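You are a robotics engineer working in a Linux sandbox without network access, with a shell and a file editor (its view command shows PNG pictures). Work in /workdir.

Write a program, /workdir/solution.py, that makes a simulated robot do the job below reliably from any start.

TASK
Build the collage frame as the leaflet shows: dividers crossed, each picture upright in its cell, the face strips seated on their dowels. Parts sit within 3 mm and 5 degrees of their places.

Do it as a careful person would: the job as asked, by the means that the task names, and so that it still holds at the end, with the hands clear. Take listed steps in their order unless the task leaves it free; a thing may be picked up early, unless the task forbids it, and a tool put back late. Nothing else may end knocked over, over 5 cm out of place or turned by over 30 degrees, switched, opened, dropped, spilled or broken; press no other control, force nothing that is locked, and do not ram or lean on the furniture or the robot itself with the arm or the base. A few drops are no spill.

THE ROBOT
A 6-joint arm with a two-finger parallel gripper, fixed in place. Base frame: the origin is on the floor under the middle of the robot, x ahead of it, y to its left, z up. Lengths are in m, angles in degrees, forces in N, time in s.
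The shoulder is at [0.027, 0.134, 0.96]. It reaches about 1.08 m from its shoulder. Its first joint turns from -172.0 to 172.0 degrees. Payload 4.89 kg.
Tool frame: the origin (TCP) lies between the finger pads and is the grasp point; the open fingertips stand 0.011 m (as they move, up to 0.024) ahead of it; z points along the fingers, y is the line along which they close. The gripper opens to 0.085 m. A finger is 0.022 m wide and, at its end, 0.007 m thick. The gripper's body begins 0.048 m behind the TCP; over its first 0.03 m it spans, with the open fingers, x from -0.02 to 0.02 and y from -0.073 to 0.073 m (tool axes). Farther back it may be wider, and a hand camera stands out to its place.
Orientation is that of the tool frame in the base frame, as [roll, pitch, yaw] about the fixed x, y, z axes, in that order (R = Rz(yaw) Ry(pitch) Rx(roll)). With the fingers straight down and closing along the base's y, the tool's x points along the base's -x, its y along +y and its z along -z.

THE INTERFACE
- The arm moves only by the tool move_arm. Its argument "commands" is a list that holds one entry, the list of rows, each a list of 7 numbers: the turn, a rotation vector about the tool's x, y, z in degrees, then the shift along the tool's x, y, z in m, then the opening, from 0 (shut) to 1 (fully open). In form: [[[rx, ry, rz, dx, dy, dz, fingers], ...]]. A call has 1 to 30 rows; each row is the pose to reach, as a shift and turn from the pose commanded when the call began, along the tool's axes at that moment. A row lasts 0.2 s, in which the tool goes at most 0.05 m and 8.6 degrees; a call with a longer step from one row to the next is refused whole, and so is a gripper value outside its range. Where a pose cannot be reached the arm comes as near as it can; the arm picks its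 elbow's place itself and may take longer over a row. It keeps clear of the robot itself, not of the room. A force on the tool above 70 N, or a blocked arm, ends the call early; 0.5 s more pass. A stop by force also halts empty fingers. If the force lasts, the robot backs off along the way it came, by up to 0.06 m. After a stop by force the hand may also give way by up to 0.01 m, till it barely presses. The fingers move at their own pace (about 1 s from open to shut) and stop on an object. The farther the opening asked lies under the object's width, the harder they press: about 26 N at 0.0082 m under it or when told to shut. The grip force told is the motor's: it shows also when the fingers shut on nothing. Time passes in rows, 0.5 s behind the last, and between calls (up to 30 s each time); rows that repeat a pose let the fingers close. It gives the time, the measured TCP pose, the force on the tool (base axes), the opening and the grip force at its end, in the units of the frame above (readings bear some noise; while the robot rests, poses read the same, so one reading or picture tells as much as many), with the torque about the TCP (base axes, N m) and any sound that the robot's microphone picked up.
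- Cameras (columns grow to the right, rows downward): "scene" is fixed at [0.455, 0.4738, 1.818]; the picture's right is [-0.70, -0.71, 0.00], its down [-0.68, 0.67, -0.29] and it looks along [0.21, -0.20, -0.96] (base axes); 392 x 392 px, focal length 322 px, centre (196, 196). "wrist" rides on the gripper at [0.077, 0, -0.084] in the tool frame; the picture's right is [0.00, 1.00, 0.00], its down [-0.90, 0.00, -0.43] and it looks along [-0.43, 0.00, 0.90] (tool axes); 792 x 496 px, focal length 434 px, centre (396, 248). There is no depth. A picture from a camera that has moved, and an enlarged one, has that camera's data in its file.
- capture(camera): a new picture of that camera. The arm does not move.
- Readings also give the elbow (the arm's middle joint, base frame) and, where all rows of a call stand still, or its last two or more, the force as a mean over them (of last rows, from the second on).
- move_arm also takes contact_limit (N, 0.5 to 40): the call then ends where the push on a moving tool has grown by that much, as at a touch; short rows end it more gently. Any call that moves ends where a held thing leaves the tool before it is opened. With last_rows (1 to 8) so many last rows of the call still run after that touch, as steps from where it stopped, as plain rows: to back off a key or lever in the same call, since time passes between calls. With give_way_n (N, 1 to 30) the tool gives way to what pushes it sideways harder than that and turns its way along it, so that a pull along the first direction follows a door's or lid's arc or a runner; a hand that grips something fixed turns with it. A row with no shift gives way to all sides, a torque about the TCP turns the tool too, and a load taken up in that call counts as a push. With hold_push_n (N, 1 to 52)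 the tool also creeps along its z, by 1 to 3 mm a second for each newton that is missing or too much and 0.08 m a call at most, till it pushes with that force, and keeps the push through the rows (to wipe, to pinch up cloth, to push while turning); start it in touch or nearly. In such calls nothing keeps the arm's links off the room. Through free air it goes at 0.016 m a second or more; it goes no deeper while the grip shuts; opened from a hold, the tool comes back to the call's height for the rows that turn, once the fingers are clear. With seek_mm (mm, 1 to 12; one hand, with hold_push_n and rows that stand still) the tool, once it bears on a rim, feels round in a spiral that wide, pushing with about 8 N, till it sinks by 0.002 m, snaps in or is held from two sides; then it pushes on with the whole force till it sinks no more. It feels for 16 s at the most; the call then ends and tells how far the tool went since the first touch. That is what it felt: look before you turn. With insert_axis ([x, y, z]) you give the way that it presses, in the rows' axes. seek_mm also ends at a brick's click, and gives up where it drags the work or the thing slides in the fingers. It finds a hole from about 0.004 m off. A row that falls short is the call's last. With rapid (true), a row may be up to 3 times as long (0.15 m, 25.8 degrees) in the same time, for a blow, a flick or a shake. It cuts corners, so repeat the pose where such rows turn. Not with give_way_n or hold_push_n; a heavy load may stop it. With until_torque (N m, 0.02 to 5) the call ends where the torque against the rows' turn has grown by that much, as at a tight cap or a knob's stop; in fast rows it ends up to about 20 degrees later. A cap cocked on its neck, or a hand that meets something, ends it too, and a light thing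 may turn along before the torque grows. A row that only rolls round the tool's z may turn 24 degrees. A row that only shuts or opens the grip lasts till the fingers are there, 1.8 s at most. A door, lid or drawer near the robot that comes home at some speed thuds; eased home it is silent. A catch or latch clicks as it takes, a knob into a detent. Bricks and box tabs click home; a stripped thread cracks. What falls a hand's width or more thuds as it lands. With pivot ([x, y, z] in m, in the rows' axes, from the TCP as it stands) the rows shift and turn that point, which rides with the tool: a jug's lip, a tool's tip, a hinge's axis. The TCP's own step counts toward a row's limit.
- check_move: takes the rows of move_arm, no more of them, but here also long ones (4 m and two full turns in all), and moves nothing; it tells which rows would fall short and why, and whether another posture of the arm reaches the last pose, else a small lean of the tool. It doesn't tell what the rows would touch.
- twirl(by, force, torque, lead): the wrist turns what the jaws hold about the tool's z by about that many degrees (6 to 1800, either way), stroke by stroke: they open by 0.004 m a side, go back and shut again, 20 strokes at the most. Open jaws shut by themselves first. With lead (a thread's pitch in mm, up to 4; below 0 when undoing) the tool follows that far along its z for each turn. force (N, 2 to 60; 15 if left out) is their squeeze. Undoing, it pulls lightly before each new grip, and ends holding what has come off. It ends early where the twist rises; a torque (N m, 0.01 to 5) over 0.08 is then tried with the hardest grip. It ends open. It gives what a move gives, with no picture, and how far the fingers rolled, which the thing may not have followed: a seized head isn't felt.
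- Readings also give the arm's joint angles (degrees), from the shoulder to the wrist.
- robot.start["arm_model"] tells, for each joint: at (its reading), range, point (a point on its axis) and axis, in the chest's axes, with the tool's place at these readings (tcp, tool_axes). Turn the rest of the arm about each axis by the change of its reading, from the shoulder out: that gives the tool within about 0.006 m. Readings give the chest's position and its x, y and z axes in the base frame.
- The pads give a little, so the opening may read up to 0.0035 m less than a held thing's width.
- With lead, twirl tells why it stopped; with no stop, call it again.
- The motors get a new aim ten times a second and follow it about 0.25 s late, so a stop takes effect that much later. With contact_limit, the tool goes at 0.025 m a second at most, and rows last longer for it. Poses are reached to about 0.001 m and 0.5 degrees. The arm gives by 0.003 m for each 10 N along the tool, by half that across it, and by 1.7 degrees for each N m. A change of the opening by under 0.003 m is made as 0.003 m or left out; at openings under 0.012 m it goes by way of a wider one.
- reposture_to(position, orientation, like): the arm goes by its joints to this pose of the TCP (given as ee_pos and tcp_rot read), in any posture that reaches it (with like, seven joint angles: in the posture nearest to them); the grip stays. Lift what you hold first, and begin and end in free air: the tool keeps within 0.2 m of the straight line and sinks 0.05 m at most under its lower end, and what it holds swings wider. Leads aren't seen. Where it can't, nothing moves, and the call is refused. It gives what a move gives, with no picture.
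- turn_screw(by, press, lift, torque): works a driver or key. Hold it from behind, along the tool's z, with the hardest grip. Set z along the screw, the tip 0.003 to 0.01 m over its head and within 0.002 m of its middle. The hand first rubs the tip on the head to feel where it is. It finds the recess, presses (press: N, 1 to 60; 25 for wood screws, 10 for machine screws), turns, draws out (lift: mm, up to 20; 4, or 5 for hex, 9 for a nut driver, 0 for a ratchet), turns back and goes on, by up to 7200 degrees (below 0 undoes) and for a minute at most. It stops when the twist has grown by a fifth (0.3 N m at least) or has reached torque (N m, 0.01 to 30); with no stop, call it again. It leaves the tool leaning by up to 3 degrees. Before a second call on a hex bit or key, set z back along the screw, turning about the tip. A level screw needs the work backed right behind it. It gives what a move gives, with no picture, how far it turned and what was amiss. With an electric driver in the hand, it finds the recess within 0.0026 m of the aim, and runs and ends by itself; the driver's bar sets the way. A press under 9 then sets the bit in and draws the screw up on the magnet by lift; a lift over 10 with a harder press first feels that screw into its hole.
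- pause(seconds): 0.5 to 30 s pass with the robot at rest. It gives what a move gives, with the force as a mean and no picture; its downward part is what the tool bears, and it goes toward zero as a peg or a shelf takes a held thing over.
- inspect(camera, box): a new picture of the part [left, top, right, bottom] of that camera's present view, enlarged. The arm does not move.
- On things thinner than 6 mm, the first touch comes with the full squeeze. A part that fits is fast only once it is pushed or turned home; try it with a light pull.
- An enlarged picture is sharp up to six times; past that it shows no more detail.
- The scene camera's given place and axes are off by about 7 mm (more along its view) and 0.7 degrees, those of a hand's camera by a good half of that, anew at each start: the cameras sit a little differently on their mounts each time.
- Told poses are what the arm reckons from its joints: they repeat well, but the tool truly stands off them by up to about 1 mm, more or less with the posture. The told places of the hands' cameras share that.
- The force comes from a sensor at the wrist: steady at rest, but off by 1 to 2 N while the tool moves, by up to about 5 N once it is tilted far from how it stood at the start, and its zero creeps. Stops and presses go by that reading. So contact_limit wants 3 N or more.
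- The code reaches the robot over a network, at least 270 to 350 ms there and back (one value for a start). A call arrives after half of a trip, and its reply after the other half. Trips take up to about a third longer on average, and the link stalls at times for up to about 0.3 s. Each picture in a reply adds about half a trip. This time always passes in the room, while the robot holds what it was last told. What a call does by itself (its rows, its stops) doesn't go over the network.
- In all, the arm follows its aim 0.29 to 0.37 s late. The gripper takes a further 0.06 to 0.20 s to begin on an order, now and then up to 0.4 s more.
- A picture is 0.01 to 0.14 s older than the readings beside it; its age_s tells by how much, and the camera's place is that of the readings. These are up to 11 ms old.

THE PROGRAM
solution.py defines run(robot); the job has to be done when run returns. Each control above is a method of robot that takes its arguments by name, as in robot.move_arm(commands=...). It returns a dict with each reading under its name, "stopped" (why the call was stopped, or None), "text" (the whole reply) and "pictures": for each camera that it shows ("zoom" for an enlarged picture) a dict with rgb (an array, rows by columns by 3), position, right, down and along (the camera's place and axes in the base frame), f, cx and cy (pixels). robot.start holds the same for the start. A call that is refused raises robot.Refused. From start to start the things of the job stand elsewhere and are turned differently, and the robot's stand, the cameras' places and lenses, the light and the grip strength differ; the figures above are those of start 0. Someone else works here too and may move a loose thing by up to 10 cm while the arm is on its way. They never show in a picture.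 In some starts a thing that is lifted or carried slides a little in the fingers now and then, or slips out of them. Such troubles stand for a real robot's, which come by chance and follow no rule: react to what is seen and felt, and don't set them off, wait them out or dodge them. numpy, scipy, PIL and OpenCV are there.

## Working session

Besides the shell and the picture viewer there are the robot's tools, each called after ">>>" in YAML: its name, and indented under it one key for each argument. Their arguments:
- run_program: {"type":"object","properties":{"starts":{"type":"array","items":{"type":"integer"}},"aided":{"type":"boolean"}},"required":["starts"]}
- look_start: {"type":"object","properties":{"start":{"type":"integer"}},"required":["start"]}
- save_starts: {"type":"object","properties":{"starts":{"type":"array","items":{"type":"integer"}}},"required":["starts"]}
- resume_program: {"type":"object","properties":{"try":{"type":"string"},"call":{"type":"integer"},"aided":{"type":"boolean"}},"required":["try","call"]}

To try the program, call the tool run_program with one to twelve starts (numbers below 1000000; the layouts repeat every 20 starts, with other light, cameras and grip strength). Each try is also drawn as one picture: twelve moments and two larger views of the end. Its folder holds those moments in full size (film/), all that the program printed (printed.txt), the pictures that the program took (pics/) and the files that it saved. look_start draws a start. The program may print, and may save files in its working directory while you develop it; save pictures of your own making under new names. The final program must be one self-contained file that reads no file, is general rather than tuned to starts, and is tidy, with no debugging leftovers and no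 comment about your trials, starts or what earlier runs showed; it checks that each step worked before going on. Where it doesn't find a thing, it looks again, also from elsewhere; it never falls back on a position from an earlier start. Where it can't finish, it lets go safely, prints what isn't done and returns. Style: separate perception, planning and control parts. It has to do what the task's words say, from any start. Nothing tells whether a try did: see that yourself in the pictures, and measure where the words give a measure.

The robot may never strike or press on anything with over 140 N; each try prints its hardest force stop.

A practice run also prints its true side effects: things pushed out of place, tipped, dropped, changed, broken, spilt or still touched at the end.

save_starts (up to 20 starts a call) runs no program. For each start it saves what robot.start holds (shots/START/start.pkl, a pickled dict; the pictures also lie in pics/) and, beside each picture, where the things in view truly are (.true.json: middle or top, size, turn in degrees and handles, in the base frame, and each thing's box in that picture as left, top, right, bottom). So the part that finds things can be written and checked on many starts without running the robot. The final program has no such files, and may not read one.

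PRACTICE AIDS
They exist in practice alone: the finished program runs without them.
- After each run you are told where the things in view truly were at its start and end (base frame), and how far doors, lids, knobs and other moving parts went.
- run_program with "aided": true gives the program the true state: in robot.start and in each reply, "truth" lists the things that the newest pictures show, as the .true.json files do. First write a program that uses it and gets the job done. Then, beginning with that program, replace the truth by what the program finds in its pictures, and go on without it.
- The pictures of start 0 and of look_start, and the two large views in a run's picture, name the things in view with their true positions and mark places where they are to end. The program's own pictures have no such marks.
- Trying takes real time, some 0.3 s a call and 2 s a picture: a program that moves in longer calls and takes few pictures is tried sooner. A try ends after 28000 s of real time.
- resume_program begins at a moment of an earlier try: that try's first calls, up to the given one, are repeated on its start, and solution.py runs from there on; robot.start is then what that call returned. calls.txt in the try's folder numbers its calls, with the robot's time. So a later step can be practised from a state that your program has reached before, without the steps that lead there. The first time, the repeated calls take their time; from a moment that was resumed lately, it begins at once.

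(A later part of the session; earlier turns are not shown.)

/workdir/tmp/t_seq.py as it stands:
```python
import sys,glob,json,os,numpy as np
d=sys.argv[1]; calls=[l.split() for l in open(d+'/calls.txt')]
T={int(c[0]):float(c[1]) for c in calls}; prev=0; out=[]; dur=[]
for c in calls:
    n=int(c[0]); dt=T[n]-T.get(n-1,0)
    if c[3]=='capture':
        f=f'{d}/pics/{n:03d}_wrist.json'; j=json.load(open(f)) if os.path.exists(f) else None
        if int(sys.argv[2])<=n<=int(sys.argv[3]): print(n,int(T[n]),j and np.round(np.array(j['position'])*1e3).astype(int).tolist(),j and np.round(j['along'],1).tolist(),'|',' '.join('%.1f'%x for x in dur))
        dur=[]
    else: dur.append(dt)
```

View /workdir/runs/045_start344/film.png

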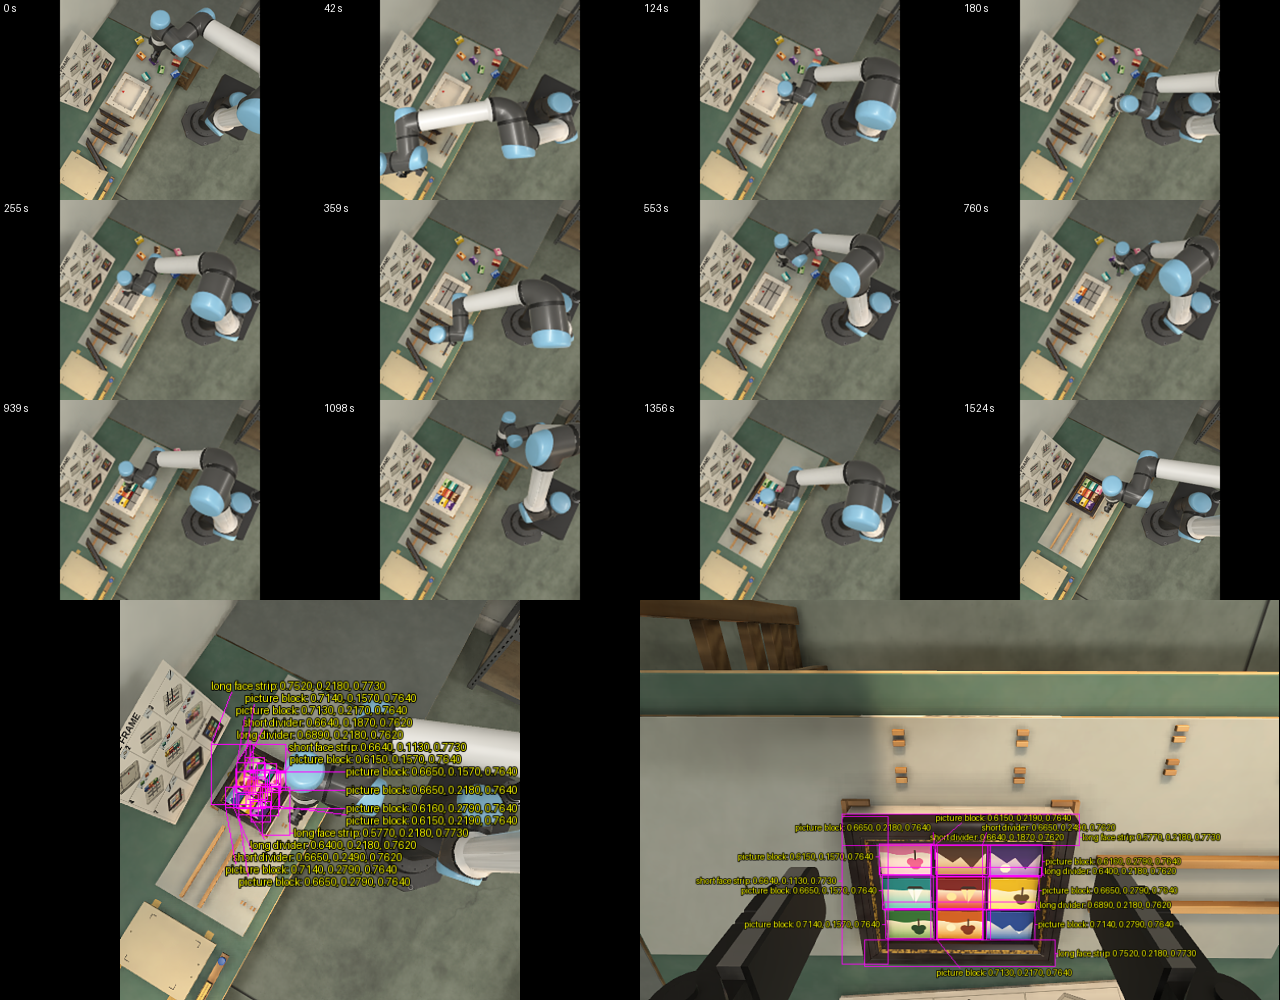

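```bash
cd /workdir && python3 tmp/t_seq.py runs/045_start344 440 690 | sed 's/None None//' | cut -c1-150; ls runs/045_start344/pics/*_wrist.png | wc -l
```

```text
440 971  | 1.5 3.4 2.9 2.1
442 976  | 5.0
454 1006  | 2.4 3.1 3.1 3.1 3.3 3.1 2.9 1.8 1.9 2.2 2.0
456 1009 [651, 93, 981] [-0.0, -0.0, -1.0] | 2.6
459 1014  | 1.8 3.7
461 1017 [594, -19, 903] [0.2, 0.4, -0.9] | 2.7
464 1024  | 4.2 2.3
469 1035  | 1.7 3.3 2.9 2.1
471 1041  | 6.0
483 1072  | 2.3 3.2 3.1 3.2 3.1 3.1 2.8 1.7 1.9 2.6 3.8
485 1075 [666, -6, 903] [-0.2, -0.4, -0.9] | 2.5
488 1081  | 2.0 3.6
490 1084 [667, -5, 887] [-0.1, -0.4, -0.9] | 2.8
493 1091  | 4.2 2.3
497 1100  | 3.5 2.9 2.2
504 1119  | 6.3 2.5 2.0 1.1 3.5 3.5
506 1121  | 2.3
508 1125  | 3.4
510 1131 [696, -136, 981] [-0.0, -0.0, -1.0] | 5.3
513 1138  | 3.7 3.1
515 1141 [615, -96, 906] [0.2, -0.4, -0.9] | 2.5
518 1145  | 2.5 1.7
523 1155 [615, 142, 904] [-0.0, 0.4, -0.9] | 1.5 3.2 3.0 2.1
525 1159  | 2.8
537 1188 [493, 218, 957] [0.7, 0.0, -0.7] | 2.4 3.2 3.1 3.2 3.1 3.2 2.5 1.7 2.0 2.3 2.0
539 1191  | 2.6
546 1207  | 3.8 2.0 2.7 1.5 3.7 2.0
548 1210  | 2.5
551 1216  | 1.8 4.1
553 1219  | 2.7
556 1226  | 4.0 2.6
560 1234  | 3.6 2.2 2.2
562 1239  | 4.6
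570 1260  | 3.6 3.1 3.1 3.1 4.3 2.0 1.7
579 1286 [545, 158, 900] [0.4, -0.0, -0.9] | 3.6 3.1 3.1 4.8 1.7 2.0 2.7 3.9
581 1288  | 2.5
591 1312 [662, 156, 987] [-0.0, 0.0, -1.0] | 4.1 1.9 3.2 1.5 2.0 3.4 1.5 3.7 2.0
593 1315 [492, 157, 957] [0.7, 0.0, -0.7] | 2.5
596 1323  | 1.8 5.4
598 1327  | 4.2
601 1334  | 4.2 2.5
606 1344  | 1.5 3.3 2.6 2.1
608 1349 [666, 284, 963] [-0.0, 0.7, -0.7] | 4.8
616 1371  | 3.5 3.1 4.7 1.7 2.0 3.0 3.8
618 1374  | 2.5
628 1398  | 4.0 2.0 3.1 1.6 2.2 3.2 1.5 3.7 1.9
630 1400  | 2.6
633 1407  | 1.8 4.4
635 1410 [774, 218, 1004] [0.1, -0.0, -1.0] | 2.8
638 1417  | 4.0 2.5
643 1426  | 1.5 3.1 2.3 2.2
645 1431  | 4.4
653 1454  | 3.6 3.2 4.7 1.9 2.0 2.9 3.8
655 1457  | 2.7
658 1464  | 1.9 5.0
660 1468  | 3.8
663 1475  | 4.1 2.5
667 1483  | 3.5 2.5 2.1
669 1491  | 7.0
676 1510  | 3.6 4.8 1.9 2.0 2.9 3.9
678 1513  | 2.7
181
```

```bash
cd /workdir && cat > solution.py <<'EOF'
def run(robot):
    s = robot.start
    print(s.get("time_s"), s.get("stopped"), s.get("ee_pos"), s.get("gripper_width"), s.get("force"))
EOF
```

```text
(no output)
```

>>> resume_program:
  try: "045_start344"
  call: 240
  aided: true

```text
start 344: the program ran to its end; ended at 553 s after 0 calls; force stops 1, the hardest at 70 N; side effects: none; picture: runs/046_start344/film.png
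truly, at the start (base frame, m): long divider middle [0.525, 0.218, 0.756], turned -90.0 degrees; long divider middle [0.485, 0.218, 0.756], turned -90.0 degrees; short divider middle [0.515, 0.498, 0.756], turned -90.0 degrees; short divider middle [0.48, 0.498, 0.756], turned -90.0 degrees; picture block middle [0.458, -0.065, 0.756], turned -114.0 degrees; picture block middle [0.734, -0.067, 0.758], turned 165.0 degrees; picture block middle [0.561, -0.046, 0.758], turned 106.0 degrees; picture block middle [0.808, -0.169, 0.755], turned -121.0 degrees; picture block middle [0.492, -0.142, 0.758], turned -173.0 degrees; picture block middle [0.628, 0.05, 0.758], turned -27.0 degrees; picture block middle [0.64, -0.08, 0.758], turned 160.0 degrees; picture block middle [0.656, -0.162, 0.758], turned 122.0 degrees; picture block middle [0.521, -0.222, 0.756], turned 137.0 degrees; long face strip middle [0.665, 0.406, 0.764], turned 0.0 degrees; short face strip middle [0.665, 0.474, 0.764], turned 0.0 degrees; long face strip middle [0.649, 0.657, 0.761], turned -29.0 degrees
truly, at the end (base frame, m): long divider middle [0.689, 0.218, 0.762], turned -90.0 degrees; long divider middle [0.64, 0.218, 0.762], turned -90.0 degrees; short divider middle [0.665, 0.187, 0.762], turned -180.0 degrees; short divider middle [0.667, -0.021, 0.756], turned 0.0 degrees; picture block middle [0.457, -0.065, 0.756], turned -113.0 degrees; picture block middle [0.734, -0.067, 0.758], turned 165.0 degrees; picture block middle [0.561, -0.046, 0.758], turned 106.0 degrees; picture block middle [0.809, -0.169, 0.755], turned -121.0 degrees; picture block middle [0.492, -0.142, 0.758], turned -173.0 degrees; picture block middle [0.628, 0.05, 0.758], turned -27.0 degrees; picture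 block middle [0.64, -0.08, 0.758], turned 160.0 degrees; picture block middle [0.656, -0.162, 0.758], turned 122.0 degrees; picture block middle [0.521, -0.222, 0.756], turned 137.0 degrees; long face strip middle [0.665, 0.406, 0.764], turned 0.0 degrees; short face strip middle [0.665, 0.474, 0.764], turned 0.0 degrees; long face strip middle [0.649, 0.657, 0.761], turned -29.0 degrees
553.0 None [0.6645, -0.0188, 0.8163] 0.0159 [0.1, -0.9, 0.6]
```

>>> resume_program:
  try: "045_start344"
  call: 181
  aided: true

```text
start 344: the program ran to its end; ended at 412 s after 0 calls; force stops 1, the hardest at 70 N; side effects: none; picture: runs/047_start344/film.png
truly, at the start (base frame, m): long divider middle [0.525, 0.218, 0.756], turned -90.0 degrees; long divider middle [0.485, 0.218, 0.756], turned -90.0 degrees; short divider middle [0.515, 0.498, 0.756], turned -90.0 degrees; short divider middle [0.48, 0.498, 0.756], turned -90.0 degrees; picture block middle [0.458, -0.065, 0.756], turned -114.0 degrees; picture block middle [0.734, -0.067, 0.758], turned 165.0 degrees; picture block middle [0.561, -0.046, 0.758], turned 106.0 degrees; picture block middle [0.808, -0.169, 0.755], turned -121.0 degrees; picture block middle [0.492, -0.142, 0.758], turned -173.0 degrees; picture block middle [0.628, 0.05, 0.758], turned -27.0 degrees; picture block middle [0.64, -0.08, 0.758], turned 160.0 degrees; picture block middle [0.656, -0.162, 0.758], turned 122.0 degrees; picture block middle [0.521, -0.222, 0.756], turned 137.0 degrees; long face strip middle [0.665, 0.406, 0.764], turned 0.0 degrees; short face strip middle [0.665, 0.474, 0.764], turned 0.0 degrees; long face strip middle [0.649, 0.657, 0.761], turned -29.0 degrees
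truly, at the end (base frame, m): long divider middle [0.689, 0.218, 0.762], turned -90.0 degrees; long divider middle [0.64, 0.218, 0.762], turned -90.0 degrees; short divider middle [0.665, 0.187, 0.762], turned -180.0 degrees; short divider middle [0.665, 0.3, 0.771], turned 2.0 degrees; picture block middle [0.734, -0.067, 0.758], turned 165.0 degrees; picture block middle [0.808, -0.169, 0.755], turned -121.0 degrees; picture block middle [0.492, -0.142, 0.758], turned -173.0 degrees; picture block middle [0.64, -0.08, 0.758], turned 161.0 degrees; picture block middle [0.656, -0.162, 0.758], turned 122.0 degrees; picture block middle [0.521, -0.222, 0.756], turned 137.0 degrees; long face strip middle [0.665, 0.406, 0.764], turned 0.0 degrees; short face strip middle [0.665, 0.474, 0.764], turned 0.0 degrees; long face strip middle [0.649, 0.657, 0.761], turned -29.0 degrees; short face strip middle [0.665, 0.542, 0.764], turned 0.0 degrees; collage case middle [0.675, 0.218, 0.759], turned -90.0 degrees; collage job board middle [0.63, 0.218, 0.75], turned -90.0 degrees
411.6 stopped in row 10: the force on the tool passed its limit at 70 N (the readings are from after the stop); the commanded pose is now the measured one [0.6642, 0.2804, 0.7942] 0.0 [0.6, -0.6, -0.1]
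```

```bash
cd /workdir && cp tmp/solution_final_c.py solution.py && cmp solution.py runs/045_start344/solution.py && echo same
```

```text
same
```

>>> run_program:
  starts: [359,352,340,353,341,350,348]

```text
start 359: the program ran to its end; ended at 1454 s after 637 calls; force stops 0; side effects: none; picture: runs/048_start359/film.png
truly, at the start (base frame, m): long divider middle [0.542, 0.075, 0.756], turned 94.0 degrees; long divider middle [0.485, 0.118, 0.756], turned -90.0 degrees; short divider middle [0.515, 0.398, 0.756], turned -90.0 degrees; short divider middle [0.48, 0.398, 0.756], turned -90.0 degrees; picture block middle [0.777, -0.321, 0.756], turned -142.0 degrees; picture block middle [0.536, -0.094, 0.758], turned 154.0 degrees; picture block middle [0.719, -0.052, 0.758], turned 159.0 degrees; picture block middle [0.806, -0.225, 0.755], turned 86.0 degrees; picture block middle [0.515, -0.321, 0.756], turned 5.0 degrees; picture block middle [0.469, -0.248, 0.758], turned 13.0 degrees; picture block middle [0.645, -0.248, 0.758], turned -149.0 degrees; picture block middle [0.64, -0.075, 0.758], turned -11.0 degrees; picture block middle [0.744, -0.145, 0.758], turned -176.0 degrees; long face strip middle [0.665, 0.306, 0.764], turned 0.0 degrees; short face strip middle [0.765, 0.381, 0.759], turned 5.0 degrees; long face strip middle [0.665, 0.51, 0.764], turned 0.0 degrees
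truly, at the end (base frame, m): long divider middle [0.64, 0.119, 0.762], turned 90.0 degrees; long divider middle [0.69, 0.119, 0.762], turned -90.0 degrees; short divider middle [0.665, 0.088, 0.762], turned -180.0 degrees; short divider middle [0.665, 0.149, 0.762], turned 180.0 degrees; picture block middle [0.714, 0.18, 0.764], turned -90.0 degrees; picture block middle [0.715, 0.119, 0.764], turned -90.0 degrees; picture block middle [0.714, 0.057, 0.764], turned -90.0 degrees; picture block middle [0.665, 0.18, 0.764], turned -90.0 degrees; picture block middle [0.665, 0.119, 0.764], turned -90.0 degrees; picture block middle [0.665, 0.057, 0.764], turned -90.0 degrees; picture block middle [0.616, 0.18, 0.764], turned -90.0 degrees; picture block middle [0.616, 0.118, 0.764], turned -90.0 degrees; picture block middle [0.616, 0.057, 0.764], turned -90.0 degrees; long face strip middle [0.578, 0.119, 0.773], turned -90.0 degrees; short face strip middle [0.665, 0.013, 0.773], turned 0.0 degrees; long face strip middle [0.752, 0.118, 0.773], turned 90.0 degrees
teal picture: the part slipped out of the fingers
long face strip: the part slipped out of the fingers
long face strip: the part slipped out of the fingers
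The frame is built.

start 352: the program ran to its end; ended at 1370 s after 637 calls; force stops 0; side effects: none; picture: runs/048_start352/film.png
truly, at the start (base frame, m): long divider middle [0.525, 0.168, 0.756], turned -90.0 degrees; long divider middle [0.485, 0.168, 0.756], turned -90.0 degrees; short divider middle [0.687, 0.61, 0.742], turned -178.0 degrees; short divider middle [0.48, 0.448, 0.756], turned -90.0 degrees; picture block middle [0.63, -0.212, 0.758], turned -90.0 degrees; picture block middle [0.802, -0.105, 0.756], turned -117.0 degrees; picture block middle [0.609, -0.124, 0.758], turned 110.0 degrees; picture block middle [0.741, -0.001, 0.758], turned -64.0 degrees; picture block middle [0.506, -0.2, 0.758], turned 86.0 degrees; picture block middle [0.63, -0.022, 0.758], turned -90.0 degrees; picture block middle [0.453, -0.038, 0.755], turned -103.0 degrees; picture block middle [0.556, -0.023, 0.758], turned 145.0 degrees; picture block middle [0.699, -0.145, 0.758], turned -175.0 degrees; long face strip middle [0.665, 0.356, 0.764], turned 0.0 degrees; short face strip middle [0.665, 0.424, 0.764], turned 0.0 degrees; long face strip middle [0.665, 0.56, 0.764], turned 0.0 degrees
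truly, at the end (base frame, m): long divider middle [0.69, 0.168, 0.762], turned -90.0 degrees; long divider middle [0.641, 0.168, 0.762], turned -90.0 degrees; short divider middle [0.665, 0.199, 0.762], turned -180.0 degrees; short divider middle [0.665, 0.137, 0.762], turned -180.0 degrees; picture block middle [0.715, 0.23, 0.764], turned -90.0 degrees; picture block middle [0.822, -0.112, 0.754], turned -108.0 degrees; picture block middle [0.715, 0.107, 0.764], turned -90.0 degrees; picture block middle [0.741, -0.001, 0.758], turned -63.0 degrees; picture block middle [0.506, -0.2, 0.758], turned 86.0 degrees; picture block middle [0.629, -0.021, 0.758], turned -90.0 degrees; picture block middle [0.453, -0.038, 0.755], turned -103.0 degrees; picture block middle [0.556, -0.023, 0.758], turned 145.0 degrees; picture block middle [0.699, -0.145, 0.758], turned -175.0 degrees; long face strip middle [0.665, 0.356, 0.764], turned 0.0 degrees; short face strip middle [0.665, 0.424, 0.764], turned 0.0 degrees; long face strip middle [0.665, 0.56, 0.764], turned 0.0 degrees
green picture: the part slipped out of the fingers
orange picture: the fingers did not close on the orange picture
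orange picture: found no way to take the orange picture
orange picture: found no way to take the orange picture
orange picture: found no way to take the orange picture
orange picture: found no way to take the orange picture
orange picture: found no way to take the orange picture
orange picture: found no way to take the orange picture
orange picture: found no way to take the orange picture
orange picture: found no way to take the orange picture
orange picture: found no way to take the orange picture
orange picture: found no way to take the orange picture
orange picture: found no way to take the orange picture
orange picture: found no way to take the orange picture
orange picture: found no way to take the orange picture
orange picture: found no way to take the orange picture
orange picture: the fingers did not close on the orange picture
orange picture: found no way to take the orange picture
orange picture: found no way to take the orange picture
Not done: orange picture, yellow picture, red picture, teal picture, purple picture, brown picture, pink picture, long face strip, long face strip, short face strip, short face strip

start 340: the program ran to its end; ended at 1898 s after 811 calls; force stops 0; side effects: none; picture: runs/048_start340/film.png
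truly, at the start (base frame, m): long divider middle [0.575, 0.218, 0.756], turned -90.0 degrees; long divider middle [0.52, 0.299, 0.756], turned -110.0 degrees; short divider middle [0.532, 0.587, 0.756], turned 85.0 degrees; short divider middle [0.679, 0.645, 0.756], turned -3.0 degrees; picture block middle [0.672, -0.2, 0.758], turned -75.0 degrees; picture block middle [0.526, 0.05, 0.758], turned 19.0 degrees; picture block middle [0.585, -0.112, 0.758], turned 75.0 degrees; picture block middle [0.775, 0.046, 0.758], turned 178.0 degrees; picture block middle [0.583, -0.221, 0.756], turned -117.0 degrees; picture block middle [0.859, -0.155, 0.755], turned 178.0 degrees; picture block middle [0.746, -0.067, 0.758], turned -114.0 degrees; picture block middle [0.653, 0.01, 0.758], turned -49.0 degrees; picture block middle [0.854, -0.041, 0.756], turned -139.0 degrees; long face strip middle [0.715, 0.406, 0.764], turned 0.0 degrees; short face strip middle [0.715, 0.474, 0.764], turned 0.0 degrees; long face strip middle [0.715, 0.61, 0.764], turned 0.0 degrees
truly, at the end (base frame, m): long divider middle [0.74, 0.218, 0.762], turned -90.0 degrees; long divider middle [0.691, 0.218, 0.762], turned 90.0 degrees; short divider middle [0.715, 0.249, 0.762], turned 180.0 degrees; short divider middle [0.715, 0.187, 0.762], turned 0.0 degrees; picture block middle [0.764, 0.279, 0.764], turned -90.0 degrees; picture block middle [0.764, 0.218, 0.764], turned -90.0 degrees; picture block middle [0.764, 0.157, 0.764], turned -90.0 degrees; picture block middle [0.715, 0.28, 0.764], turned -90.0 degrees; picture block middle [0.715, 0.218, 0.764], turned -89.0 degrees; picture block middle [0.714, 0.156, 0.764], turned -90.0 degrees; picture block middle [0.666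, 0.279, 0.764], turned -90.0 degrees; picture block middle [0.666, 0.217, 0.764], turned -90.0 degrees; picture block middle [0.666, 0.157, 0.764], turned -90.0 degrees; long face strip middle [0.628, 0.218, 0.773], turned -90.0 degrees; short face strip middle [0.715, 0.113, 0.773], turned 0.0 degrees; long face strip middle [0.802, 0.218, 0.773], turned 90.0 degrees
short divider: the part slipped out of the fingers
orange picture: the part slipped out of the fingers
teal picture: the part slipped out of the fingers
teal picture: the part slipped out of the fingers
short face strip: the part slipped out of the fingers
long face strip: the part slipped out of the fingers
long face strip: found no room to put the long face strip down
The frame is built.

start 353: the program ran to its end; ended at 1314 s after 598 calls; force stops 0; side effects: none; picture: runs/048_start353/film.png
truly, at the start (base frame, m): long divider middle [0.584, 0.171, 0.756], turned -103.0 degrees; long divider middle [0.624, -0.02, 0.756], turned 0.0 degrees; short divider middle [0.551, 0.46, 0.747], turned 89.0 degrees; short divider middle [0.58, 0.448, 0.756], turned -90.0 degrees; picture block middle [0.579, -0.169, 0.758], turned 85.0 degrees; picture block middle [0.783, -0.061, 0.758], turned 0.0 degrees; picture block middle [0.658, -0.106, 0.758], turned -36.0 degrees; picture block middle [0.889, -0.196, 0.758], turned -163.0 degrees; picture block middle [0.568, -0.249, 0.758], turned 156.0 degrees; picture block middle [0.574, -0.084, 0.758], turned 93.0 degrees; picture block middle [0.79, -0.137, 0.758], turned -146.0 degrees; picture block middle [0.901, -0.098, 0.757], turned 137.0 degrees; picture block middle [0.826, -0.271, 0.756], turned -169.0 degrees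; long face strip middle [0.765, 0.356, 0.764], turned 0.0 degrees; short face strip middle [0.765, 0.424, 0.764], turned 0.0 degrees; long face strip middle [0.787, 0.579, 0.764], turned -171.0 degrees
truly, at the end (base frame, m): long divider middle [0.79, 0.168, 0.762], turned -90.0 degrees; long divider middle [0.741, 0.168, 0.762], turned 90.0 degrees; short divider middle [0.765, 0.137, 0.762], turned 0.0 degrees; short divider middle [0.765, 0.199, 0.762], turned -180.0 degrees; picture block middle [0.814, 0.229, 0.764], turned -90.0 degrees; picture block middle [0.814, 0.168, 0.764], turned -90.0 degrees; picture block middle [0.814, 0.107, 0.764], turned -90.0 degrees; picture block middle [0.766, 0.229, 0.764], turned -90.0 degrees; picture block middle [0.765, 0.168, 0.764], turned -91.0 degrees; picture block middle [0.765, 0.106, 0.764], turned -90.0 degrees; picture block middle [0.717, 0.229, 0.764], turned -90.0 degrees; picture block middle [0.715, 0.168, 0.764], turned -90.0 degrees; picture block middle [0.717, 0.107, 0.764], turned -90.0 degrees; long face strip middle [0.852, 0.168, 0.773], turned 90.0 degrees; short face strip middle [0.765, 0.063, 0.773], turned 0.0 degrees; long face strip middle [0.678, 0.168, 0.773], turned -90.0 degrees
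purple picture: the purple picture has moved
The frame is built.

start 341: the program ran to its end; ended at 1380 s after 587 calls; force stops 0; side effects: none; picture: runs/048_start341/film.png
truly, at the start (base frame, m): long divider middle [0.757, 0.074, 0.756], turned 0.0 degrees; long divider middle [0.635, 0.218, 0.756], turned -90.0 degrees; short divider middle [0.665, 0.498, 0.756], turned -90.0 degrees; short divider middle [0.63, 0.498, 0.756], turned -90.0 degrees; picture block middle [0.706, -0.069, 0.758], turned 122.0 degrees; picture block middle [0.919, 0.029, 0.758], turned 177.0 degrees; picture block middle [0.616, -0.014, 0.758], turned -149.0 degrees; picture block middle [0.953, -0.188, 0.756], turned 23.0 degrees; picture block middle [0.701, -0.216, 0.757], turned -105.0 degrees; picture block middle [0.838, -0.011, 0.758], turned -84.0 degrees; picture block middle [0.902, -0.067, 0.758], turned -94.0 degrees; picture block middle [0.607, -0.156, 0.756], turned 78.0 degrees; picture block middle [0.812, -0.087, 0.758], turned 148.0 degrees; long face strip middle [0.815, 0.406, 0.764], turned 0.0 degrees; short face strip middle [0.815, 0.474, 0.764], turned 0.0 degrees; long face strip middle [0.812, 0.625, 0.764], turned 173.0 degrees
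truly, at the end (base frame, m): long divider middle [0.79, 0.218, 0.762], turned 90.0 degrees; long divider middle [0.84, 0.218, 0.762], turned -90.0 degrees; short divider middle [0.815, 0.187, 0.762], turned -180.0 degrees; short divider middle [0.815, 0.248, 0.762], turned -180.0 degrees; picture block middle [0.864, 0.279, 0.764], turned -90.0 degrees; picture block middle [0.865, 0.218, 0.764], turned -90.0 degrees; picture block middle [0.864, 0.157, 0.764], turned -90.0 degrees; picture block middle [0.814, 0.279, 0.764], turned -90.0 degrees; picture block middle [0.815, 0.218, 0.764], turned -90.0 degrees; picture block middle [0.814, 0.156, 0.764], turned -90.0 degrees; picture block middle [0.765, 0.279, 0.764], turned -90.0 degrees; picture block middle [0.765, 0.217, 0.764], turned -90.0 degrees; picture block middle [0.765, 0.157, 0.764], turned -90.0 degrees; long face strip middle [0.902, 0.217, 0.773], turned 90.0 degrees; short face strip middle [0.815, 0.112, 0.773], turned 0.0 degrees; long face strip middle [0.728, 0.217, 0.773], turned -90.0 degrees
orange picture: the part slipped out of the fingers
green picture: the part slipped out of the fingers
The frame is built.

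start 350: the program ran to its end; ended at 1269 s after 564 calls; force stops 0; side effects: none; picture: runs/048_start350/film.png
truly, at the start (base frame, m): long divider middle [0.525, 0.168, 0.756], turned -90.0 degrees; long divider middle [0.485, 0.168, 0.756], turned -90.0 degrees; short divider middle [0.515, 0.448, 0.756], turned -90.0 degrees; short divider middle [0.552, 0.317, 0.756], turned 173.0 degrees; picture block middle [0.575, -0.278, 0.754], turned -173.0 degrees; picture block middle [0.638, -0.05, 0.758], turned -7.0 degrees; picture block middle [0.556, -0.057, 0.758], turned -154.0 degrees; picture block middle [0.642, -0.188, 0.758], turned -1.0 degrees; picture block middle [0.47, -0.265, 0.758], turned 33.0 degrees; picture block middle [0.474, 0.017, 0.758], turned 1.0 degrees; picture block middle [0.81, -0.261, 0.755], turned -32.0 degrees; picture block middle [0.775, -0.028, 0.758], turned -175.0 degrees; picture block middle [0.57, -0.188, 0.758], turned -178.0 degrees; long face strip middle [0.665, 0.356, 0.764], turned 0.0 degrees; short face strip middle [0.665, 0.424, 0.764], turned 0.0 degrees; long face strip middle [0.62, 0.602, 0.759], turned -168.0 degrees
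truly, at the end (base frame, m): long divider middle [0.69, 0.168, 0.762], turned -90.0 degrees; long divider middle [0.641, 0.168, 0.762], turned -90.0 degrees; short divider middle [0.665, 0.199, 0.762], turned 180.0 degrees; short divider middle [0.665, 0.137, 0.762], turned -180.0 degrees; picture block middle [0.715, 0.229, 0.764], turned -90.0 degrees; picture block middle [0.715, 0.168, 0.764], turned -90.0 degrees; picture block middle [0.715, 0.107, 0.764], turned -89.0 degrees; picture block middle [0.665, 0.23, 0.764], turned -90.0 degrees; picture block middle [0.666, 0.168, 0.764], turned -90.0 degrees; picture block middle [0.665, 0.106, 0.764], turned -90.0 degrees; picture block middle [0.616, 0.229, 0.764], turned -90.0 degrees; picture block middle [0.616, 0.167, 0.764], turned -90.0 degrees; picture block middle [0.615, 0.107, 0.764], turned -90.0 degrees; long face strip middle [0.752, 0.168, 0.773], turned 90.0 degrees; short face strip middle [0.666, 0.063, 0.773], turned 0.0 degrees; long face strip middle [0.578, 0.168, 0.773], turned -90.0 degrees
blue picture: the blue picture has moved
The frame is built.

start 348: the program ran to its end; ended at 1633 s after 702 calls; force stops 0; side effects: none; picture: runs/048_start348/film.png
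truly, at the start (base frame, m): long divider middle [0.675, 0.118, 0.756], turned -90.0 degrees; long divider middle [0.635, 0.118, 0.756], turned -90.0 degrees; short divider middle [0.665, 0.398, 0.756], turned -90.0 degrees; short divider middle [0.619, 0.346, 0.756], turned 76.0 degrees; picture block middle [0.6, -0.241, 0.754], turned 94.0 degrees; picture block middle [0.619, -0.077, 0.758], turned 57.0 degrees; picture block middle [0.69, -0.167, 0.758], turned -90.0 degrees; picture block middle [0.831, -0.285, 0.758], turned 140.0 degrees; picture block middle [0.69, -0.262, 0.758], turned -90.0 degrees; picture block middle [0.95, -0.195, 0.757], turned 76.0 degrees; picture block middle [0.786, -0.167, 0.758], turned 125.0 degrees; picture block middle [0.804, -0.075, 0.758], turned -21.0 degrees; picture block middle [0.905, -0.094, 0.758], turned 19.0 degrees; long face strip middle [0.815, 0.306, 0.764], turned 0.0 degrees; short face strip middle [0.815, 0.374, 0.764], turned 0.0 degrees; long face strip middle [0.815, 0.51, 0.764], turned 0.0 degrees
truly, at the end (base frame, m): long divider middle [0.841, 0.117, 0.762], turned -90.0 degrees; long divider middle [0.792, 0.117, 0.762], turned -90.0 degrees; short divider middle [0.816, 0.086, 0.762], turned -180.0 degrees; short divider middle [0.816, 0.148, 0.762], turned 0.0 degrees; picture block middle [0.865, 0.179, 0.764], turned -90.0 degrees; picture block middle [0.866, 0.118, 0.764], turned -90.0 degrees; picture block middle [0.865, 0.055, 0.764], turned -90.0 degrees; picture block middle [0.817, 0.179, 0.764], turned -90.0 degrees; picture block middle [0.817, 0.116, 0.764], turned -90.0 degrees; picture block middle [0.817, 0.056, 0.764], turned -90.0 degrees; picture block middle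 [0.767, 0.179, 0.764], turned -90.0 degrees; picture block middle [0.767, 0.117, 0.764], turned -89.0 degrees; picture block middle [0.767, 0.056, 0.764], turned -90.0 degrees; long face strip middle [0.903, 0.118, 0.773], turned 90.0 degrees; short face strip middle [0.816, 0.012, 0.773], turned 0.0 degrees; long face strip middle [0.728, 0.117, 0.773], turned -90.0 degrees
red picture: the part slipped out of the fingers
teal picture: the part slipped out of the fingers
short face strip: the part slipped out of the fingers
The frame is built.
```

```bash
cd /workdir && cmp solution.py tmp/solution_final_c.py && wc -l solution.py && ls runs/048_start352 && cat runs/048_start352/printed.txt && ls runs/048_start352/pics | wc -l && tail -30 runs/048_start352/calls.txt
```

```text
2206 solution.py
calls.txt
film
film.png
pics
printed.txt
solution.py
green picture: the part slipped out of the fingers
orange picture: the fingers did not close on the orange picture
orange picture: found no way to take the orange picture
orange picture: found no way to take the orange picture
orange picture: found no way to take the orange picture
orange picture: found no way to take the orange picture
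orange picture: found no way to take the orange picture
orange picture: found no way to take the orange picture
orange picture: found no way to take the orange picture
orange picture: found no way to take the orange picture
orange picture: found no way to take the orange picture
orange picture: found no way to take the orange picture
orange picture: found no way to take the orange picture
orange picture: found no way to take the orange picture
orange picture: found no way to take the orange picture
orange picture: found no way to take the orange picture
orange picture: the fingers did not close on the orange picture
orange picture: found no way to take the orange picture
orange picture: found no way to take the orange picture
Not done: orange picture, yellow picture, red picture, teal picture, purple picture, brown picture, pink picture, long face strip, long face strip, short face strip, short face strip
400
608 1313.2 s move_arm
609 1313.5 s capture
610 1315.6 s move_arm
611 1316.0 s capture
612 1319.3 s move_arm
613 1319.7 s capture
614 1325.0 s move_arm
615 1325.3 s capture
616 1327.4 s move_arm
617 1329.6 s move_arm
618 1329.9 s capture
619 1333.5 s move_arm
620 1333.8 s capture
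621 1340.7 s move_arm
622 1342.6 s move_arm
623 1343.7 s move_arm
624 1345.3 s move_arm
625 1347.4 s move_arm
626 1347.8 s capture
627 1350.0 s move_arm
628 1350.3 s capture
629 1353.7 s move_arm
630 1354.0 s capture
631 1359.3 s move_arm
632 1359.6 s capture
633 1361.6 s move_arm
634 1363.5 s move_arm
635 1364.6 s move_arm
636 1366.2 s move_arm
637 1370.1 s move_arm
```

```bash
cd /workdir; ls dev tmp | head -150
```

```text
dev:
ba0.py
build.py
cal0.npy
collect.py
d_collect.py
d_drop.py
d_exp.py
d_lane.py
d_lane2.py
d_log.py
d_res244.py
ev.py
faces.pkl
fitprof.py
lib.py
mini.py
mont.py
p0_head.py
p1_pose.py
p2_shapes.py
p2b_kit.py
p3a_view.py
p3b_fit.py
p3c_find.py
p3d_track.py
p4_kin.py
p4b_route.py
p4c_grasp.py
p5_arm.py
p6_job.py
p7_build.py
rect.py
t_find.py
t_held.py
t_plan.py
tmp_arm.py

tmp:
R.txt
a.png
a.py
a244.png
again_strip.txt
b244.png
bench0.pkl
bench1.pkl
bench10.pkl
bench11.pkl
bench12.pkl
bench13.pkl
bench15.pkl
bench16.pkl
bench18.pkl
bench19.pkl
bench2.pkl
bench3.pkl
bench5.pkl
bench7.pkl
bench_030_start60.pkl
bench_030_start73.pkl
bench_031_start61.pkl
bench_031_start65.pkl
bench_031_start71.pkl
bench_031_start83.pkl
bench_033_start108.pkl
bench_033_start112.pkl
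bench_033_start116.pkl
bench_037_start244.pkl
c244.png
dev_021
dev_026
dev_029
dev_030
dev_033
dev_034
dev_041
dev_042
dev_043
dev_044
dev_045
drops_030_start60.pkl
drops_030_start73.pkl
drops_031_start61.pkl
drops_031_start71.pkl
drops_033_start108.pkl
drops_033_start112.pkl
drops_033_start116.pkl
drops_037_start244.pkl
drops_old
e1.py
e10.py
e11.py
e12.py
e13.py
e2.py
e3.py
e4.py
e5.py
e6.py
e7.py
e8.py
e9.py
ed.py
ends_034_035.png
find_new.txt
gen.txt
last_034_035.png
lib_old.py
m316.png
m324.png
o1
o1.txt
o2
onframe.png
p1.txt
p2.txt
p3c_old.py
sol_026.py
solution_final_a.py
solution_final_b.py
solution_final_c.py
solve_block.txt
solve_div.txt
solve_strip.txt
solved_divider.pkl
solved_divider_old.pkl
solved_strip.pkl
stat_seat.py
stop1.png
t35.py
t38.py
t72.py
t72b.py
t92.py
t96.py
t_244.py
t_316.py
t_div.py
t_drop.py
t_ends.py
t_find_old.py
t_flip.py
t_flip2.py
t_h2.py
t_home.py
t_jam.py
t_lane.py
t_leaf.py
t_leaf2.py
```

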